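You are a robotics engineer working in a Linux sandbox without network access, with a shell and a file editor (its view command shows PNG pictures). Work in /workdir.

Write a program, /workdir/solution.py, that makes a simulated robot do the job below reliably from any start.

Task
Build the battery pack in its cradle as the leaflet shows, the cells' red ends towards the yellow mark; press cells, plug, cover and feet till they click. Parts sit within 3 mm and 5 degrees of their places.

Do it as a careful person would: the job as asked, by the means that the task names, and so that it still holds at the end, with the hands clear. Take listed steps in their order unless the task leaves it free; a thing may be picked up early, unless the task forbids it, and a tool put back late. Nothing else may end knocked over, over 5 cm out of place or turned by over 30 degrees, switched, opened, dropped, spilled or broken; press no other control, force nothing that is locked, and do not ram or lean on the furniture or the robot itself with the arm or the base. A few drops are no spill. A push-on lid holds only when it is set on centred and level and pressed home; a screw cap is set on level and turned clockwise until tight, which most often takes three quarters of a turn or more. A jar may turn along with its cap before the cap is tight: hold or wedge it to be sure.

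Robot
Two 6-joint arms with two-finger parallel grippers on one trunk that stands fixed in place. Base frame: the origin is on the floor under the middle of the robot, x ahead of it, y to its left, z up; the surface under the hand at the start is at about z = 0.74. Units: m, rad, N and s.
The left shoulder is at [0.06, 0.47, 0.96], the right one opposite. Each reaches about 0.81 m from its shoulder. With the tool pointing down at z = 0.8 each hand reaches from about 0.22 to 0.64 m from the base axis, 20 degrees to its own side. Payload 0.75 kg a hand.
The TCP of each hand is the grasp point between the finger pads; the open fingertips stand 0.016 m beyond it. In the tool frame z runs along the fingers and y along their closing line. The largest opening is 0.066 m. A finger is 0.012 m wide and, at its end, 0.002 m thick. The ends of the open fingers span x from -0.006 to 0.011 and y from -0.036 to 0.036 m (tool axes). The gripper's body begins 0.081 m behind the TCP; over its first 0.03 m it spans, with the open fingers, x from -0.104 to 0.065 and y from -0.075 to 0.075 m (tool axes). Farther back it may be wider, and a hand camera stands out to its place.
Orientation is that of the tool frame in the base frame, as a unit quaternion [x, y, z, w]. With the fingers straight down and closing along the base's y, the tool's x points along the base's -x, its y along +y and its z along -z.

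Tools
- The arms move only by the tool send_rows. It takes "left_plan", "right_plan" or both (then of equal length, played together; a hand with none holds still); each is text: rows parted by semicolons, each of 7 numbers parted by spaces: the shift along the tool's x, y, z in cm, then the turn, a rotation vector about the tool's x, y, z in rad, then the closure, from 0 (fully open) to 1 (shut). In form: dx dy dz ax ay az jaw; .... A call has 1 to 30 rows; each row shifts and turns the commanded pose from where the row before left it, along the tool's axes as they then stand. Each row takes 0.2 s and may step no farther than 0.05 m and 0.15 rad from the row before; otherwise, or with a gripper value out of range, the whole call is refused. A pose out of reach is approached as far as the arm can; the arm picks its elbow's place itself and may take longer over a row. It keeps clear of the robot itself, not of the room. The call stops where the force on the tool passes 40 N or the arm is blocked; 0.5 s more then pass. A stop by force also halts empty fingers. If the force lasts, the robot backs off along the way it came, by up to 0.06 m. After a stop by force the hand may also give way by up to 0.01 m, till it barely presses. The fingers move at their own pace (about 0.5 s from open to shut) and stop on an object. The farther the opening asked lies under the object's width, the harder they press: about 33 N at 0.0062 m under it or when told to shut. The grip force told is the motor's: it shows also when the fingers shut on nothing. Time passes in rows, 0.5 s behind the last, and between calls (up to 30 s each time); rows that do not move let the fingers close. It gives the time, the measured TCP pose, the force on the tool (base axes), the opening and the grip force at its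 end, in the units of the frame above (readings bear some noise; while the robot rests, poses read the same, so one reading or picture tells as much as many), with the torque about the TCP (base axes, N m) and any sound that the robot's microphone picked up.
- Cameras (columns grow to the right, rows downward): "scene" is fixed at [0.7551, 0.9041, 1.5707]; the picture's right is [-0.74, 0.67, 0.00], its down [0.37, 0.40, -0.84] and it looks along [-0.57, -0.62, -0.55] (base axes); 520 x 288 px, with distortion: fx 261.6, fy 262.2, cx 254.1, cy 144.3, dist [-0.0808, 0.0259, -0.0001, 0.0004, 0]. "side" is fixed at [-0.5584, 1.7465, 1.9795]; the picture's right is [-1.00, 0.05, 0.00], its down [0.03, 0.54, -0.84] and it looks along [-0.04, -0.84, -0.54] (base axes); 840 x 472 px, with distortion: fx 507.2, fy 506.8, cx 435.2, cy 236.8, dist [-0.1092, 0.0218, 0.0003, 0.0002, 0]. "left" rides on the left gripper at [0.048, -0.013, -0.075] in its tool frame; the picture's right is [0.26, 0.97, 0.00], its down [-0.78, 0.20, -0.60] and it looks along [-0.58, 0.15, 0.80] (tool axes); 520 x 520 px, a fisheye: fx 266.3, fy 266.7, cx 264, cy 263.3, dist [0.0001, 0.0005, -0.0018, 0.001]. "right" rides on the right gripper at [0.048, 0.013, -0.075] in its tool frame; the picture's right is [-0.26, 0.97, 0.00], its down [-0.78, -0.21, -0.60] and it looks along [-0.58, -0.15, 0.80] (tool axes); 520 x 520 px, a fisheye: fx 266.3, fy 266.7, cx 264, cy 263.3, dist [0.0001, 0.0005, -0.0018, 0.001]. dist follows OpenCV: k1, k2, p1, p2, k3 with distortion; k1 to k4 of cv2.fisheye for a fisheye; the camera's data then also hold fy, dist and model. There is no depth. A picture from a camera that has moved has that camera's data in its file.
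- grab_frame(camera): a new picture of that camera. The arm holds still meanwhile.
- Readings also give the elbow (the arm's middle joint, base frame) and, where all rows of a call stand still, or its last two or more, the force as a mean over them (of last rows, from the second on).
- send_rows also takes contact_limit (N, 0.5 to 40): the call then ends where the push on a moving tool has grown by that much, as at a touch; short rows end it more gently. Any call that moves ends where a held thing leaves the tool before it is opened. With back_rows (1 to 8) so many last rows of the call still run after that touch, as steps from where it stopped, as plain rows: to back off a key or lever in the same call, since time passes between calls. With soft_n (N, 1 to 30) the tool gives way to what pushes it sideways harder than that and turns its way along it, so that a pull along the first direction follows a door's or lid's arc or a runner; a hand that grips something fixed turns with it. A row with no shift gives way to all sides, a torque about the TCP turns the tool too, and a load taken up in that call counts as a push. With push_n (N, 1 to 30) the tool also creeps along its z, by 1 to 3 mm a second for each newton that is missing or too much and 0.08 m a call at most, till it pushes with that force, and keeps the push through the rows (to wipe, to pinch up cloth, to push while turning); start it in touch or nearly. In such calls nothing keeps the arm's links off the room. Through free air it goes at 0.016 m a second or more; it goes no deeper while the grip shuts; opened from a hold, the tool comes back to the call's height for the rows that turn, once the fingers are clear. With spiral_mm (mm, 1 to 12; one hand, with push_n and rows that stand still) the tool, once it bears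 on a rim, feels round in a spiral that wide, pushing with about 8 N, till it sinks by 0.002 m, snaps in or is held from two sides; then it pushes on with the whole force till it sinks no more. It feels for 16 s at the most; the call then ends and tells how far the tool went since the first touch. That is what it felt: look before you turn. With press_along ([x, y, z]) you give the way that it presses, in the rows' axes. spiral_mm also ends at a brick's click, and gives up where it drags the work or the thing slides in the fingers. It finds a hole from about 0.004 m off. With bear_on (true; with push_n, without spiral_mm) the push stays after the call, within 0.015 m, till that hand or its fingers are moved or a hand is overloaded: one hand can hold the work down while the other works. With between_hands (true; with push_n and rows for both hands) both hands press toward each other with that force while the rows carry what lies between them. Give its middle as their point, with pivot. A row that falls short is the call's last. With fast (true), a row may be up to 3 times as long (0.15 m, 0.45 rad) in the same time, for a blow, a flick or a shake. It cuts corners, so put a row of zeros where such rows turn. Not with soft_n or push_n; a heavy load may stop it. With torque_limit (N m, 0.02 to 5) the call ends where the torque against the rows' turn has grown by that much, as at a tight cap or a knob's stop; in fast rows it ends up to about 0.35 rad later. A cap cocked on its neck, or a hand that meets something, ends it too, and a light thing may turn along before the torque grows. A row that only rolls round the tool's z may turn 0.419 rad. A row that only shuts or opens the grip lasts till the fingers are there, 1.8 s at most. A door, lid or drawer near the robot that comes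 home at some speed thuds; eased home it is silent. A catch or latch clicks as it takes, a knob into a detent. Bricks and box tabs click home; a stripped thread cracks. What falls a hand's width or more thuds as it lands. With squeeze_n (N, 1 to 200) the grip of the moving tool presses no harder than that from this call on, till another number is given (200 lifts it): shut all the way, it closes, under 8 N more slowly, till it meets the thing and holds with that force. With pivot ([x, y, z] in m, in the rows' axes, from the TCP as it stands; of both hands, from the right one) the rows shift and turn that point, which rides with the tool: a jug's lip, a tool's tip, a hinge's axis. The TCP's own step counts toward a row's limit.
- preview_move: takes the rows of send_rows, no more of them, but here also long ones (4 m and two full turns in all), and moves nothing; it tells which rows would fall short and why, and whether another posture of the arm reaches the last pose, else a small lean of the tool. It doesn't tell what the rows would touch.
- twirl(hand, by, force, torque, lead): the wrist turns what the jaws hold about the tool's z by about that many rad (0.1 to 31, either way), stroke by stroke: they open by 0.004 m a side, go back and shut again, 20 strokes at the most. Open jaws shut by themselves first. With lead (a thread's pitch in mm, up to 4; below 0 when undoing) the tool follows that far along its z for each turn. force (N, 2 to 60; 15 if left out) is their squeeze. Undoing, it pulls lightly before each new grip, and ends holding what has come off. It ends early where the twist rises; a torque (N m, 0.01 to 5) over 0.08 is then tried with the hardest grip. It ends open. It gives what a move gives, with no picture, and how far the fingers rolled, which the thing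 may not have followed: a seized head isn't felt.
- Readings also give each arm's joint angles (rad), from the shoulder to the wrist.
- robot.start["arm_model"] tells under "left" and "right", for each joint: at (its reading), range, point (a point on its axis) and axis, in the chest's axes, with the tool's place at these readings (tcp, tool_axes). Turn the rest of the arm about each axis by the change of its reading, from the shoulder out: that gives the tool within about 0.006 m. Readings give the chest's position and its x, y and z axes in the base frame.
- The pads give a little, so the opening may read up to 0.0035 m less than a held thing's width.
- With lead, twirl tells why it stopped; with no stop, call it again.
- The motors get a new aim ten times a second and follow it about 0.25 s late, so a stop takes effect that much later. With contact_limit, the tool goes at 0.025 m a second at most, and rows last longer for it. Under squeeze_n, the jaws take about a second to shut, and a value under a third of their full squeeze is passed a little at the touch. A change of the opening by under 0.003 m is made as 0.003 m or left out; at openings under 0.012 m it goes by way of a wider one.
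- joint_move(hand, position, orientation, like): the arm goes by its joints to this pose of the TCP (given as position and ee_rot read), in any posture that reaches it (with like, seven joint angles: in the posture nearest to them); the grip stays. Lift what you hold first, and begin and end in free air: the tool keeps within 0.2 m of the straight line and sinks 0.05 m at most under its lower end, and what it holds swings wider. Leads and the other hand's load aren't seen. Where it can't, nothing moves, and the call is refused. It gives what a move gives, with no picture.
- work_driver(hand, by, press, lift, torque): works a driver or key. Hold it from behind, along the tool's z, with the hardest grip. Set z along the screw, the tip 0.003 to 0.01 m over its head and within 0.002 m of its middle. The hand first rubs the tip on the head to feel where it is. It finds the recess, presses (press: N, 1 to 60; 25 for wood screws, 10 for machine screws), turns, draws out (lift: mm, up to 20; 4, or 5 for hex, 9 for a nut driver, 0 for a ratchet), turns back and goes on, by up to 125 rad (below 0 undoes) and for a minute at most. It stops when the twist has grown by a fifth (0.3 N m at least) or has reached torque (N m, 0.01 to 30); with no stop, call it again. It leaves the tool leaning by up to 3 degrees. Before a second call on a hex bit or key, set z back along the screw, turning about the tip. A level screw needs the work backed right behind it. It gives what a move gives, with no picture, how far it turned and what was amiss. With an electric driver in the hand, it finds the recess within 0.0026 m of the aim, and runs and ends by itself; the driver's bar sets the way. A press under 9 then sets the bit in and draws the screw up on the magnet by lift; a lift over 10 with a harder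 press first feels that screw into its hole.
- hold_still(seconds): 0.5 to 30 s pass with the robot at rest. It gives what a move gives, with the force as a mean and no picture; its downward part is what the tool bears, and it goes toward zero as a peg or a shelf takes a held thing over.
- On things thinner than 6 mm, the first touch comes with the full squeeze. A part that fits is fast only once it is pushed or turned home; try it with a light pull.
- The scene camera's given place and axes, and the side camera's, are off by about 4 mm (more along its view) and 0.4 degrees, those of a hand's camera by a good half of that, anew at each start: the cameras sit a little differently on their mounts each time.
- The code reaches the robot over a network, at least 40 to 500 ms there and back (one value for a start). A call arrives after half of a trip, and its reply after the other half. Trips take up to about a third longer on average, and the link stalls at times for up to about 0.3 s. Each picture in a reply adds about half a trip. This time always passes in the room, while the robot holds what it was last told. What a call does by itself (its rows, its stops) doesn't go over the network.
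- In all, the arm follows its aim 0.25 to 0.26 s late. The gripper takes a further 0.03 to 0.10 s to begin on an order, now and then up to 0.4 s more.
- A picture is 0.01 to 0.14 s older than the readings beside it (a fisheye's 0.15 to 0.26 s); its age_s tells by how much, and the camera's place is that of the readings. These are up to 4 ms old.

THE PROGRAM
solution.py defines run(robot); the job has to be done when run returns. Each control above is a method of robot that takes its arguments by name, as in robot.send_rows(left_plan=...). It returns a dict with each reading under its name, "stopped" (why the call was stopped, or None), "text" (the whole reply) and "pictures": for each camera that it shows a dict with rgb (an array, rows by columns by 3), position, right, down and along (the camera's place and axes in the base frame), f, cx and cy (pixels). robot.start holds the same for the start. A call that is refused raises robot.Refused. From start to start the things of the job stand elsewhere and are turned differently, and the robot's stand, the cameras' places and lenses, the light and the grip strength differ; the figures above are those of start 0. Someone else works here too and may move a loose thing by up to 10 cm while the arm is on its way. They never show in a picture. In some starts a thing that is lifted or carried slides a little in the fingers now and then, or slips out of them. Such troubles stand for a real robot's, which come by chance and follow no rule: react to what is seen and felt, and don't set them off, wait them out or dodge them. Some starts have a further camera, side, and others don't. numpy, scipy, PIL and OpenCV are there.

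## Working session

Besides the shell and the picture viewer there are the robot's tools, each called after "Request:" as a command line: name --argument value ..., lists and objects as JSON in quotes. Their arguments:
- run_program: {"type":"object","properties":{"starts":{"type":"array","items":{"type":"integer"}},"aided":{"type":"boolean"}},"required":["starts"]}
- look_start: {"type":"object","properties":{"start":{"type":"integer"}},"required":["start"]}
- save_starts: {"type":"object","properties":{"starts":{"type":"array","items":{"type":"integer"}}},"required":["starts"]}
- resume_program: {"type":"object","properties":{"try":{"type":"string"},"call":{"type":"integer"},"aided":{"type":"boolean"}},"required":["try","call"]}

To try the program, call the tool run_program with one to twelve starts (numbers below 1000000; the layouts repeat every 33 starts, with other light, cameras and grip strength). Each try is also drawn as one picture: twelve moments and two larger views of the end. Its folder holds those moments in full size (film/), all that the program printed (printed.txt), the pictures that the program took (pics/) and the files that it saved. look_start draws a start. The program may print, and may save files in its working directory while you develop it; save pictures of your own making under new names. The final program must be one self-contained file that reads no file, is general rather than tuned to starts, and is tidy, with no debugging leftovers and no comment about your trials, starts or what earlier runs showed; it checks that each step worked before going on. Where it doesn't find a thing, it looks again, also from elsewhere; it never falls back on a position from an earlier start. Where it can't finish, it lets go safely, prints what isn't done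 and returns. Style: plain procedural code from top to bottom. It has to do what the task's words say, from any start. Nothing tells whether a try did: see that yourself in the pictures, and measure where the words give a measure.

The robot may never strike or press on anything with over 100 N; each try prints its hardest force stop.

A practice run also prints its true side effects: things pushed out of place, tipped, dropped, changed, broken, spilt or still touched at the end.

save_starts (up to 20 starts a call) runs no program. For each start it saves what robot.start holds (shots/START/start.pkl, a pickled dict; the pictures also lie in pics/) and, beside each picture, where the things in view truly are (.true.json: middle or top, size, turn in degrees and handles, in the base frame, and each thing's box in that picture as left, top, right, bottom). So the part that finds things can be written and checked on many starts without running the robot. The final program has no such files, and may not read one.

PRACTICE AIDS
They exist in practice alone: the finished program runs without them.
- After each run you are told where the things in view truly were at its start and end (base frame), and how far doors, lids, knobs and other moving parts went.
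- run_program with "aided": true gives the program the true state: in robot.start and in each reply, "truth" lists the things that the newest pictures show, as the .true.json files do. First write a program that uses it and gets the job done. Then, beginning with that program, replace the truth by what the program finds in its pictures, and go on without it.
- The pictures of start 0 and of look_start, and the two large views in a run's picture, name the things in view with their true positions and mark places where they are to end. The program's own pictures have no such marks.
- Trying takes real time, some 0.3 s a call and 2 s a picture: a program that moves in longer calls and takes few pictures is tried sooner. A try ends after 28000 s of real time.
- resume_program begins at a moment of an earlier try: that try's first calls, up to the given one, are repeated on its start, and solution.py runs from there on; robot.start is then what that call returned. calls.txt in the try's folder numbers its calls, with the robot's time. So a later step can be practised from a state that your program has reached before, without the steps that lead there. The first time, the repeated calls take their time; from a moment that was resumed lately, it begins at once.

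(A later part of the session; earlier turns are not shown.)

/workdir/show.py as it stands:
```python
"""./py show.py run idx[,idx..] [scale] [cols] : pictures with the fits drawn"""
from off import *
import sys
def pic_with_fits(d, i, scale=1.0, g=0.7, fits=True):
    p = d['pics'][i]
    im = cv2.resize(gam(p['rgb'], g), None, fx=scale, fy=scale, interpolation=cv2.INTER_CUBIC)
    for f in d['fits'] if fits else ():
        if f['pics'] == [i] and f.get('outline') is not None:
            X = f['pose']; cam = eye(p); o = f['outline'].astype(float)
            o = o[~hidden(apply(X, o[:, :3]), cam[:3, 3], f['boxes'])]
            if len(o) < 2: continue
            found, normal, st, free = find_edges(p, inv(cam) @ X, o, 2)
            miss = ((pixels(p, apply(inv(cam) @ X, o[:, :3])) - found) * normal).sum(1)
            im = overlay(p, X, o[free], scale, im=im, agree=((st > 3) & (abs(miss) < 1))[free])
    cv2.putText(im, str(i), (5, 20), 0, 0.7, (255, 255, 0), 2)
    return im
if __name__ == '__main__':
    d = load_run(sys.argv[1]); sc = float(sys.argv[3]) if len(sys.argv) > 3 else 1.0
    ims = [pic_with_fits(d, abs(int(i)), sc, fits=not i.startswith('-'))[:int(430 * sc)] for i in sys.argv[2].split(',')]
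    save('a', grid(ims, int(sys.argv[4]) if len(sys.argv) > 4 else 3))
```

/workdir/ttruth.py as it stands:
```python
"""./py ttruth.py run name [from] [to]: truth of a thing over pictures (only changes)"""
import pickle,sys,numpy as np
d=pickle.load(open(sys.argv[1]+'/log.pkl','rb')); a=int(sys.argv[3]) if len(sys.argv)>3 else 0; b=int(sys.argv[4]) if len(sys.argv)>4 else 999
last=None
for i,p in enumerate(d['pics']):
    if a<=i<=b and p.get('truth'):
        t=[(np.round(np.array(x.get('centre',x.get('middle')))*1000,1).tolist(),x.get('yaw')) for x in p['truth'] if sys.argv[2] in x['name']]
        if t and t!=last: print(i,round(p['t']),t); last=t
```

View /workdir/v/b.png

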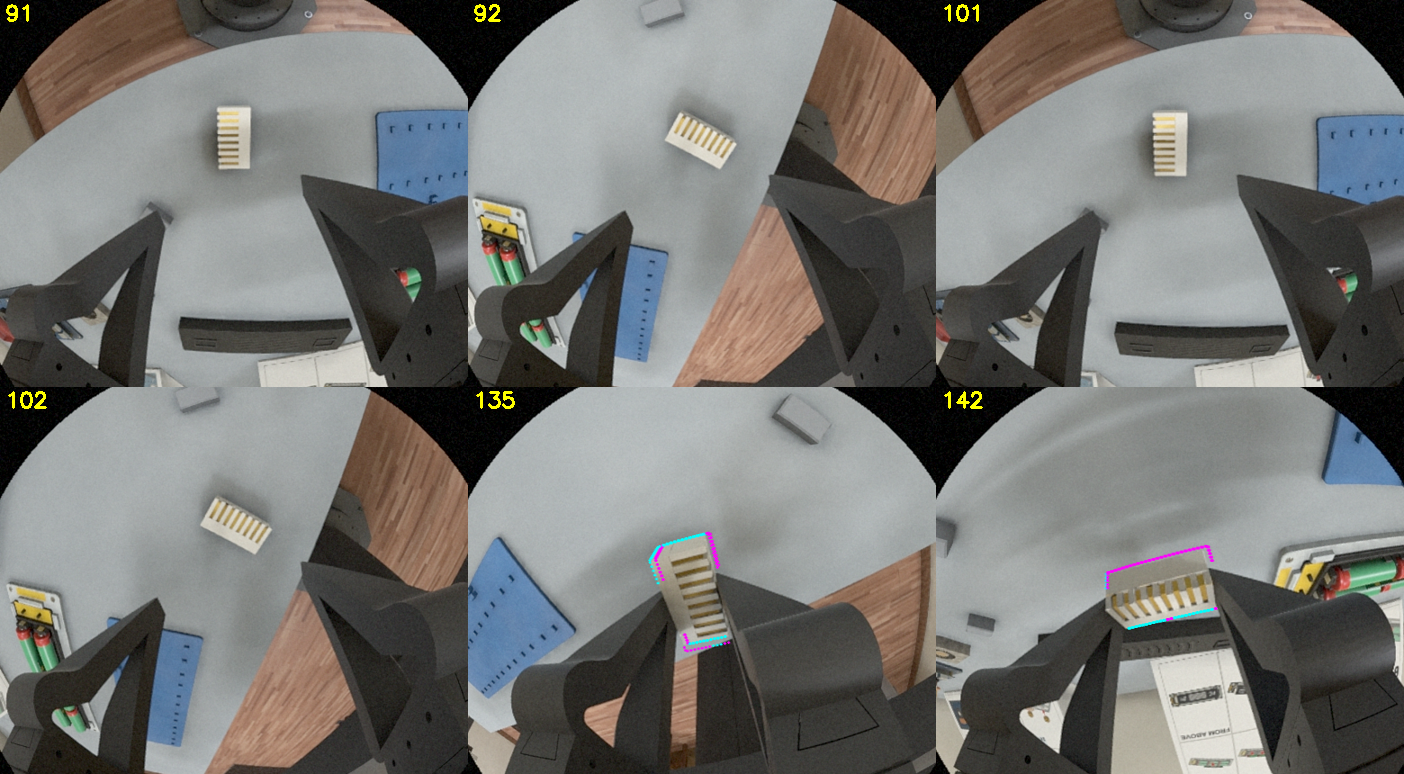

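View /workdir/v/a.png

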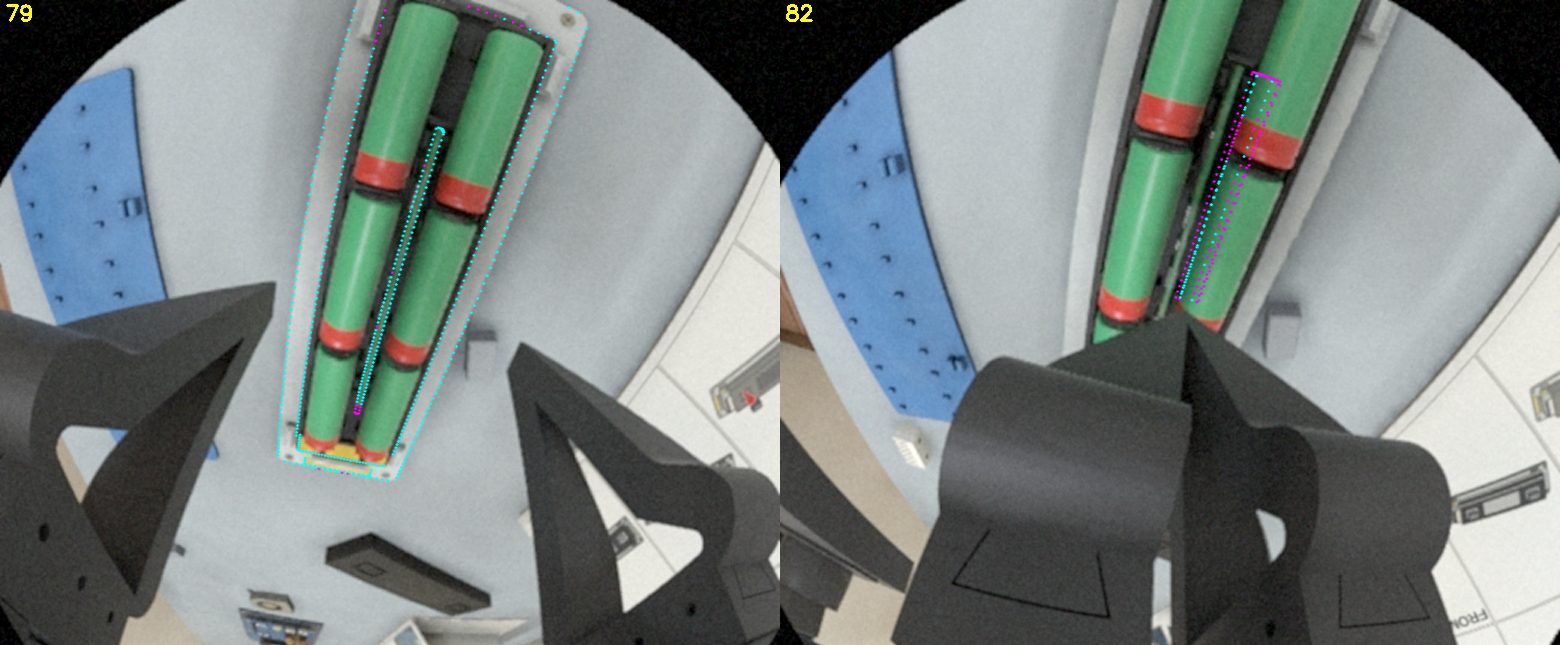

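```bash
cd /workdir; sed -n '/PUT foot True/,$p' runs/021_start63/notes.txt | grep -v "settle\|SAID stopp\|  push" | cut -c1-150 | head -70
```

```text
[883|107] PUT foot True
[883|107] PLAN foot right spot cost 4.1 lean 30 29 from [ 607.9 -197.3  738.7] to [360. 135. 740.]
[888|108]  track True [-0.9  0.6  1.3 -0.   0.  -0.1] 51 0.85
[891|109]  track True [ 0.6  0.4 -0.  -0.   0.  -0.2] 46 0.77
[899|110]  grip True [0.9 0.4 1.6 0.3 2.2 0.1] [(24, 0.65), (0, 0.0), (33, 0.82), (0, 0.0)] w 12.5
[899|110] TAKE True [ 4.1 -0.4  9.2 -3.9 -0.4  5.7]
[912|111]  grip True [-0.   0.1 -0.1  0.4 -0.  -0. ] [(31, 0.78), (0, 0.0), (35, 0.9), (6, 0.14)] w 12.5
[924|112]  track True [ 1.8  0.9 -0.  -0.   0.   0.6] 56 0.93
[924|112] PLAN foot left seat0 cost 1.0 lean 23 24 from [360.6 136.9 740. ] to [541.2  37.1 769.6]
[939|113]  track True [ 1.  -0.6  0.   0.   0.  -0.7] 59 0.98
[942|114]  track True [-0.4  0.   0.  -0.   0.   0. ] 55 0.92
[949|115]  grip True [ 0.4 -1.2 -0.2  0.3  0.  -0.1] [(27, 0.69), (19, 0.41), (30, 1.0), (20, 0.43)] w 22.1
[949|115] TAKE True [-0.4  5.3 10.1 -0.4 -3.3  7.9]
[956|116]  grip True [ 0.   0.5  4.9  0.1  0.2 -0. ] [(3, 0.1), (32, 0.71), (3, 0.1), (42, 0.93)] w 22.1
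[956|116]  station [ 1.   2.   0.9  0.  -0.1  0.3] play [ 0.4  0.1 -0. ] [(84, 0.93), (151, 0.87)]
[958|117]  grip True [-0.2  0.   0.1  0.   0.  -0.1] [(0, 0.0), (44, 0.98), (4, 0.13), (43, 0.96)] w 22.8
[958|117]  station [-0.2  1.7  1.3  0.  -0.   0.3] play [-0.8  0.   0. ] [(86, 0.96), (157, 0.96)]
[983|117]   SAID the left tool went since the first touch: [-0.0023, -0.0013, 0.0001]
[989|117] LOWER False clicks 0
[989|118]  grip True [ 0.1  0.3 -6.9  0.1  0.1  0. ] [(14, 0.31), (31, 0.69), (14, 0.31), (42, 0.93)] w 22.8
[989|118]  station [-0.   2.   1.5  0.  -0.2  0.2] play [-0.3  0.  -0.1] [(98, 0.92), (201, 1.0)]
[992|118] ANCHOR left [514.5  29.3 791.7]
[998|119]  grip True [ 0.  -0.1  6.6  0.5  0.2  0.3] [(16, 0.34), (30, 0.65), (16, 0.34), (42, 0.93)] w 22.8
[998|119]  station [ 0.4  3.1  0.6  0.  -0.1  0.3] play [-0.1  1.   0. ] [(79, 0.89), (137, 0.8)]
[1023|119]   SAID the left tool went since the first touch: [0.0006, 0.0011, 0.0002]
[1029|119] LOWER False clicks 0
[1029|120]  grip True [-0.  -0.1  0.6 -0.1 -0.   0. ] [(0, 0.0), (44, 0.96), (22, 0.46), (44, 0.96)] w 22.8
[1029|120]  station [-0.4  3.8  0.3  0.  -0.1  0.2] play [-0.9  1.6 -0. ] [(77, 0.97), (122, 0.73)]
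[1031|121]  grip True [-0.  -0.   0.3 -0.1  0.   0. ] [(0, 0.0), (44, 0.96), (6, 0.21), (44, 0.96)] w 22.8
[1031|121]  station [ 0.1  2.2  0.4  0.  -0.1  0.2] play [-0.2  0.1 -0. ] [(76, 0.86), (125, 0.74)]
[1057|121]   SAID the left tool went since the first touch: [-0.0001, -0.001, 0.0002]
[1063|121] LOWER False clicks 0
[1063|122]  grip True [ 0.1 -0.   0.1 -0.   0.1 -0.1] [(0, 0.0), (44, 0.96), (16, 0.55), (45, 0.98)] w 22.8
[1063|122]  station [ 1.2  0.3  0.3  0.  -0.1  0.4] play [ 0.5 -1.6  0.1] [(78, 0.88), (118, 0.77)]
[1066|123]  grip True [ 0.1  0.   0.1  0.1  0.2 -0.1] [(11, 0.38), (42, 0.91), (12, 0.41), (42, 0.91)] w 22.8
[1066|123]  station [ 0.6  2.   0.4  0.  -0.1  0.3] play [ 0.1 -0.1 -0. ] [(78, 0.89), (126, 0.77)]
[1092|123]   SAID the left tool went since the first touch: [-0.0024, 0.0004, 0.0]
[1098|123] LOWER False clicks 0
[1105|124]  grip True [-0.1 -0.   0.  -0.1 -0.1  0.2] [(22, 0.48), (10, 0.22), (16, 0.38), (15, 0.32)] w 22.8
[1116|125]  track True [-11.    2.   -0.   -0.   -0.    7.7] 30 0.50
[1116|125] PUT foot False
[1116|125] PLAN foot left seat0 cost 1.0 lean 23 24 from [352.3 130.6 740. ] to [542.3  38.3 769.6]
[1119|126]  track True [-0.2  0.3 -0.  -0.   0.  -9.4] 55 0.92
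[1122|127]  track True [-0.2  0.2 -0.  -0.   0.   0.6] 50 0.83
[1129|128]  grip True [ 0.3 -0.8 -0.5  0.3  0.2 -0.3] [(32, 1.0), (19, 0.41), (32, 1.0), (19, 0.41)] w 22.1
[1129|128] TAKE True [-0.3  5.5  9.9 -0.3 -3.   7.7]
[1135|129]  grip True [ 0.2  0.3  5.4 -1.3  0.2 -0.6] [(3, 0.1), (15, 0.5), (3, 0.1), (43, 0.98)] w 22.1
[1135|129]  station [ 1.1  0.8  0.5  0.  -0.1  0.3] play [ 0.5 -1.1  0. ] [(77, 0.87), (124, 0.71)]
[1138|130]  grip True [-0.5 -0.   0.4  0.  -0.2 -0.2] [(0, 0.0), (44, 1.0), (5, 0.17), (43, 0.98)] w 22.8
[1138|130]  station [ 0.5  2.   0.6  0.  -0.1  0.3] play [ 0.  0. -0.] [(78, 0.88), (125, 0.77)]
[1162|130]   SAID the left tool went since the first touch: [0.0008, 0.0015, 0.0004]
[1168|130] LOWER False clicks 0
[1168|131]  grip True [ 0.1 -0.   0.2  0.   0.2  0.4] [(0, 0.0), (40, 0.91), (11, 0.38), (40, 0.91)] w 23.1
[1168|131]  station [ 0.5  2.3  0.4  0.  -0.1  0.3] play [0. 0. 0.] [(76, 0.97), (43, 0.25)]
[1176|132]  grip True [ 0.1  0.  -0.3  0.   0.1  0.1] [(0, 0.0), (41, 0.93), (5, 0.17), (42, 0.95)] w 23.1
[1176|132]  station [ 0.5  3.1  0.6  0.  -0.1  0.3] play [-0.1  1.   0. ] [(78, 0.89), (129, 0.79)]
[1206|132]   SAID the left tool went since the first touch: [-0.0008, 0.0019, 0.0001]
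[1212|132] LOWER False clicks 0
[1212|133]  grip True [-0.  -0.1  0.3 -0.  -0.1  0.2] [(0, 0.0), (44, 1.0), (10, 0.36), (44, 1.0)] w 22.8
[1212|133]  station [-0.8  2.1  0.1 -0.  -0.   0.2] play [ 0. -0.  0.] [(31, 0.36), (133, 0.83)]
[1216|134]  grip True [-0.   0.   0.1 -0.   0.   0.1] [(18, 0.62), (44, 1.0), (18, 0.62), (44, 1.0)] w 22.8
[1216|134]  station [-0.4  1.5  0.5  0.  -0.1  0.3] play [-0.8 -0.6 -0. ] [(78, 0.89), (124, 0.79)]
[1240|134]   SAID the left tool went since the first touch: [-0.0013, 0.0008, 0.0002]
[1246|134] LOWER False clicks 0
[1246|135]  grip True [ 0.1  0.  -0.2  0.   0.1  0.1] [(0, 0.0), (43, 0.98), (3, 0.1), (43, 0.98)] w 22.8
[1246|135]  station [ 0.1  1.8  1.3  0.  -0.2  0.2] play [-0.1 -0.4 -0. ] [(94, 0.9), (167, 0.89)]
[1252|136]  grip True [-0.1 -0.  -0.   0.  -0.  -0. ] [(0, 0.0), (42, 0.95), (15, 0.33), (41, 0.93)] w 22.8
[1252|136]  station [ 0.4  2.3  0.7  0.  -0.1  0.3] play [-0.1 -0.   0. ] [(79, 0.89), (137, 0.8)]
[1278|136]   SAID the left tool went since the first touch: [0.0005, -0.0002, 0.0002]
[1284|136] LOWER False clicks 0
```

```bash
cd /workdir; ./py show.py runs/021_start63 115,116,117,118,120,122 1.35 2 ; ./py ttruth.py runs/021_start63 foot 112 126;  ./py ttruth.py runs/021_start63 cover 100 126
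```

```text
112 924 [([541.0, -120.0, 777.0], -90.0), ([361.0, 136.0, 746.0], -136.0)]
115 949 [([541.0, -120.0, 777.0], -90.0), ([362.0, 136.0, 775.0], -136.0)]
116 956 [([541.0, -120.0, 777.0], -90.0), ([542.0, 37.0, 805.0], 90.0)]
117 958 [([541.0, -120.0, 777.0], -90.0), ([543.0, 36.0, 787.0], 90.0)]
118 989 [([541.0, -119.0, 777.0], -90.0), ([522.0, 26.0, 784.0], 92.0)]
119 998 [([543.0, -119.0, 777.0], -90.0), ([541.0, 37.0, 791.0], 90.0)]
120 1029 [([545.0, -118.0, 779.0], -90.0), ([546.0, 38.0, 781.0], 90.0)]
122 1063 [([543.0, -119.0, 777.0], -90.0), ([547.0, 40.0, 788.0], 93.0)]
123 1066 [([543.0, -119.0, 777.0], -90.0), ([545.0, 39.0, 783.0], 90.0)]
124 1105 [([541.0, -120.0, 777.0], -90.0), ([350.0, 130.0, 764.0], -135.0)]
125 1116 [([541.0, -120.0, 777.0], -90.0), ([351.0, 130.0, 746.0], -135.0)]
100 820 [([539.0, -42.0, 778.0], 90.0)]
101 840 [([542.0, -41.0, 763.0], 90.0)]
107 883 [([542.0, -42.0, 763.0], 90.0)]
118 989 [([542.0, -41.0, 763.0], 90.0)]
119 998 [([543.0, -41.0, 763.0], 90.0)]
120 1029 [([544.0, -40.0, 766.0], 90.0)]
122 1063 [([543.0, -41.0, 763.0], 90.0)]
124 1105 [([541.0, -42.0, 763.0], 90.0)]
```

View /workdir/v/a.png

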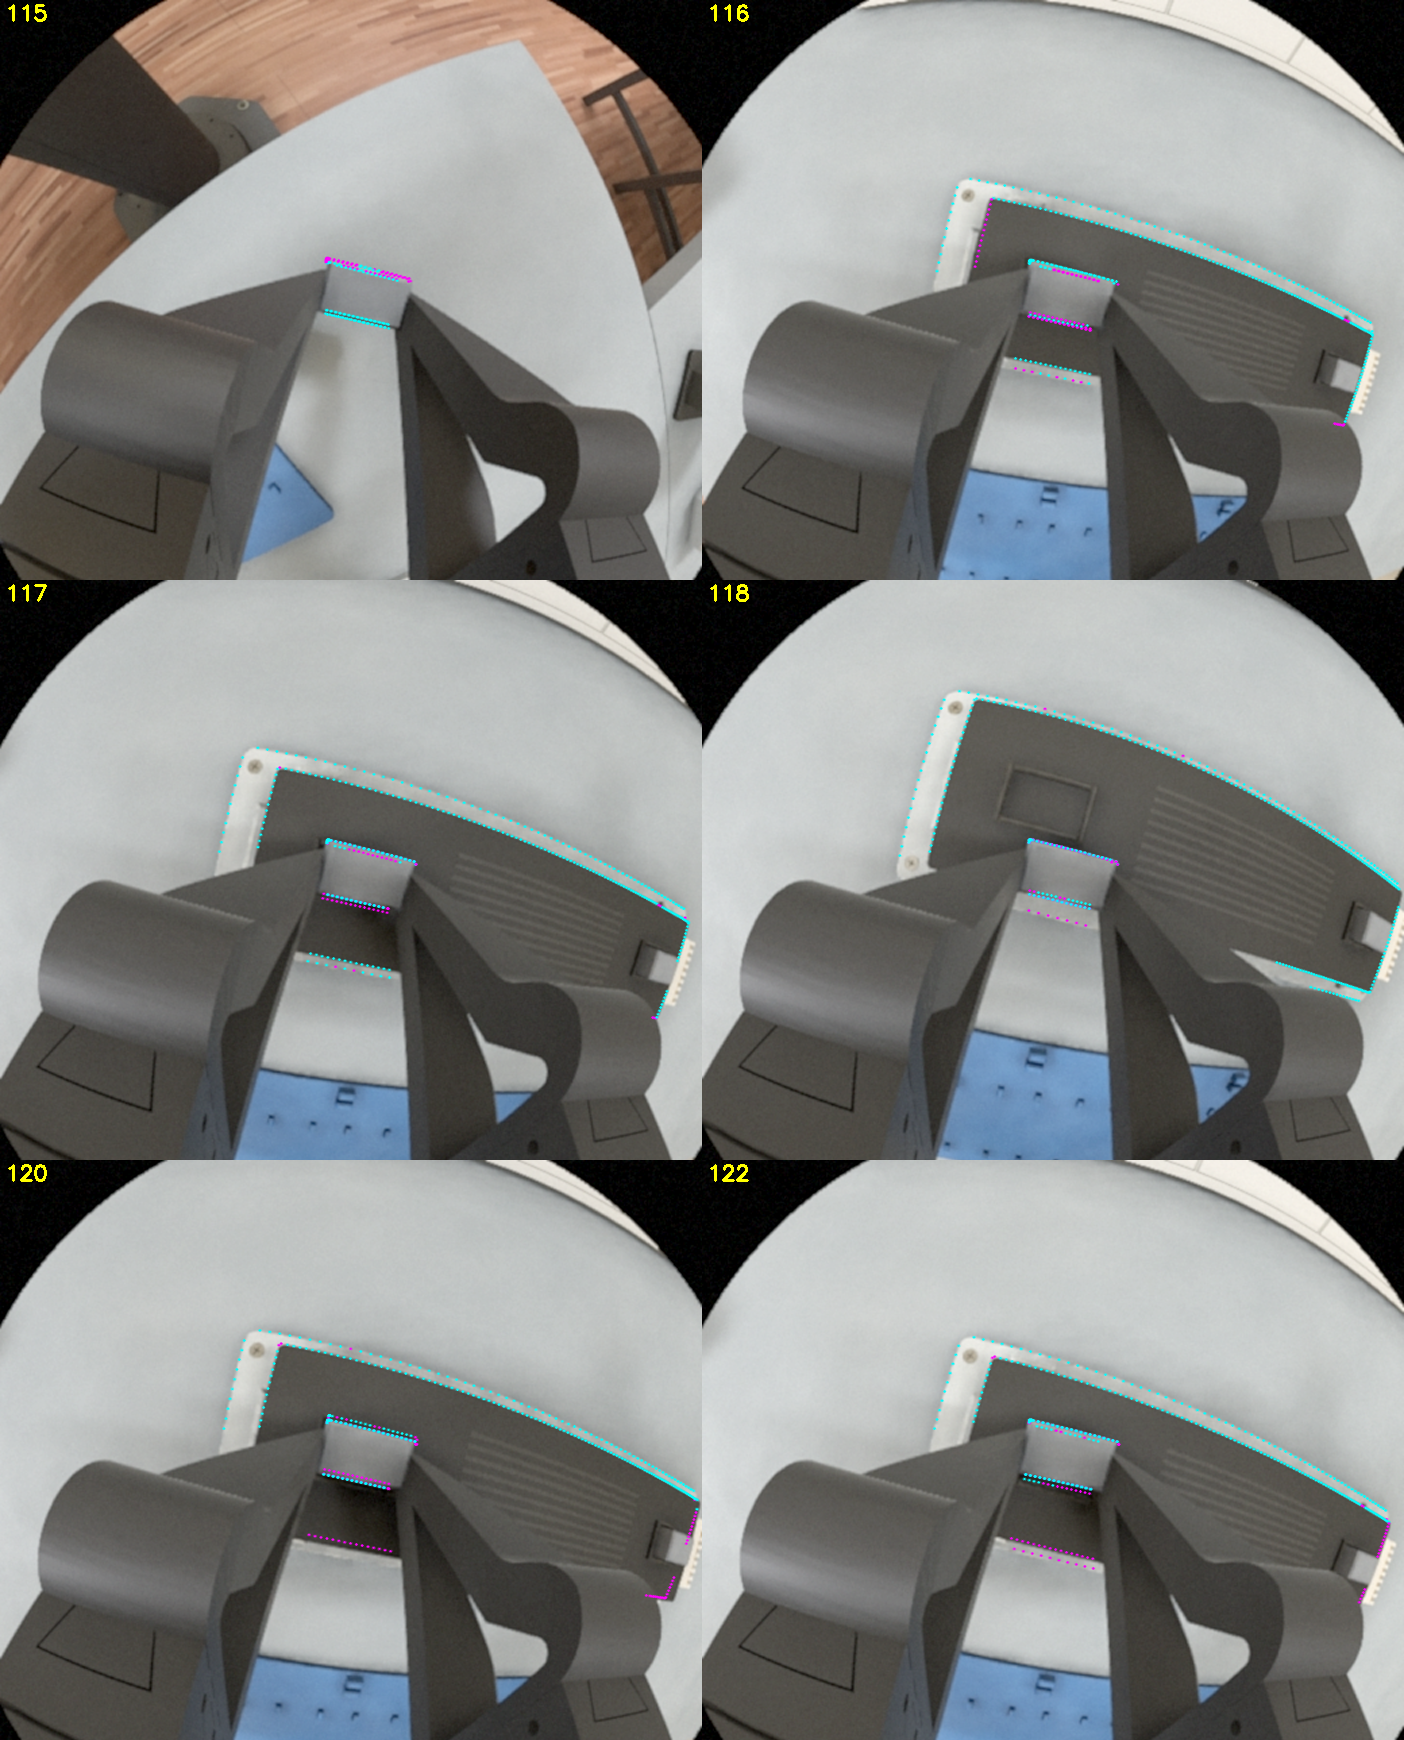

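```bash
cd /workdir; ./py show.py runs/021_start49 111,112,115,-129,151,152,155,156,157 0.9 3;  ./py ttruth.py runs/021_start49 foot 110 160; grep -n "spiral" runs/021_start63/calls.txt | cut -c1-200 | head -3; grep -n "spiral" runs/021_start63/calls.txt | cut -c1-20
```

```text
110 698 [([496.0, -72.0, 803.0], -90.0), ([557.0, -141.0, 746.0], 170.0)]
111 699 [([493.0, -71.0, 787.0], -90.0), ([557.0, -141.0, 746.0], 170.0)]
112 716 [([497.0, -71.0, 780.0], -91.0), ([557.0, -141.0, 746.0], 170.0)]
116 742 [([497.0, -69.0, 779.0], -89.0), ([557.0, -141.0, 746.0], 170.0)]
126 778 [([497.0, -69.0, 779.0], -89.0), ([559.0, -141.0, 777.0], 170.0)]
127 788 [([497.0, -69.0, 779.0], -89.0), ([494.0, -69.0, 806.0], 90.0)]
128 793 [([496.0, -69.0, 779.0], -90.0), ([493.0, -67.0, 791.0], 90.0)]
129 824 [([495.0, -70.0, 779.0], -87.0), ([485.0, -71.0, 787.0], 92.0)]
130 830 [([499.0, -69.0, 779.0], -91.0), ([488.0, -71.0, 787.0], 90.0)]
131 850 [([557.0, -69.0, 747.0], -92.0), ([518.0, -59.0, 786.0], 86.0)]
132 855 [([557.0, -69.0, 747.0], -92.0), ([494.0, -69.0, 784.0], 90.0)]
133 883 [([557.0, -69.0, 747.0], -92.0), ([494.0, -73.0, 781.0], 92.0)]
134 888 [([557.0, -69.0, 747.0], -92.0), ([490.0, -72.0, 782.0], 90.0)]
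135 929 [([557.0, -69.0, 747.0], -92.0), ([555.0, -133.0, 773.0], 168.0)]
136 938 [([557.0, -69.0, 747.0], -92.0), ([565.0, -128.0, 746.0], 169.0)]
147 977 [([557.0, -69.0, 747.0], -92.0), ([566.0, -129.0, 776.0], 168.0)]
148 987 [([557.0, -69.0, 747.0], -92.0), ([493.0, -68.0, 803.0], 90.0)]
149 989 [([557.0, -69.0, 747.0], -92.0), ([493.0, -69.0, 787.0], 90.0)]
150 1001 [([557.0, -69.0, 747.0], -92.0), ([492.0, -68.0, 777.0], 90.0)]
153 1014 [([557.0, -72.0, 773.0], -92.0), ([492.0, -68.0, 777.0], 90.0)]
154 1025 [([402.0, 41.0, 768.0], -15.0), ([492.0, -68.0, 777.0], 90.0)]
155 1033 [([405.0, 45.0, 747.0], -15.0), ([492.0, -68.0, 777.0], 90.0)]
157 1048 [([403.0, 135.0, 747.0], -57.0), ([492.0, -68.0, 777.0], 90.0)]
```

View /workdir/v/a.png

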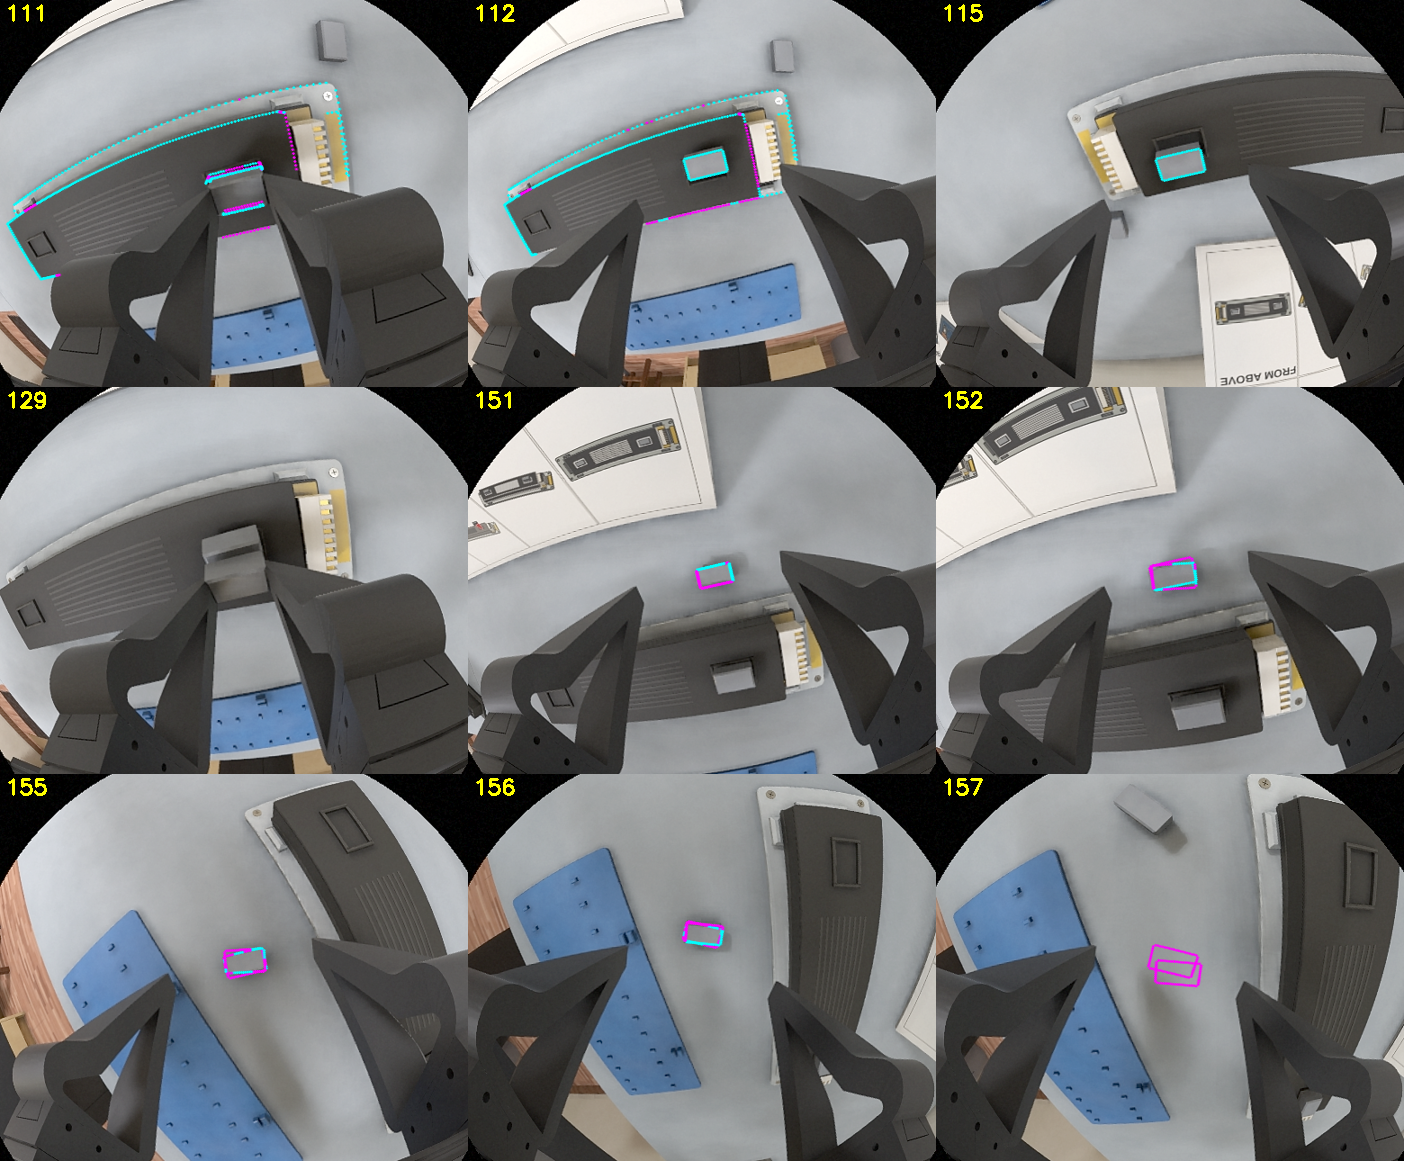

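```bash
cd /workdir && wc -l src/*.py && ls
```

```text
  318 src/a_base.py
  276 src/b_see.py
  128 src/c_shapes.py
  178 src/d_calib.py
  235 src/e_find.py
  260 src/f_plan.py
  357 src/g_act.py
   74 src/z_run.py
 1826 total
__pycache__
bak
build.sh
cal1.pkl
cal1.py
cal1.txt
cal2.py
cal3.py
data
dev
kin.py
lib.py
off.py
pics
py
replay.py
runs
shots
show.py
solution.py
src
start0
t1.py
t2.py
tbias.py
tcal.py
tfoot.py
tmap.py
tools_truth.py
tools_view.py
tplan.py
tpush.py
tsurvey.py
ttruth.py
v
vis0.py
```

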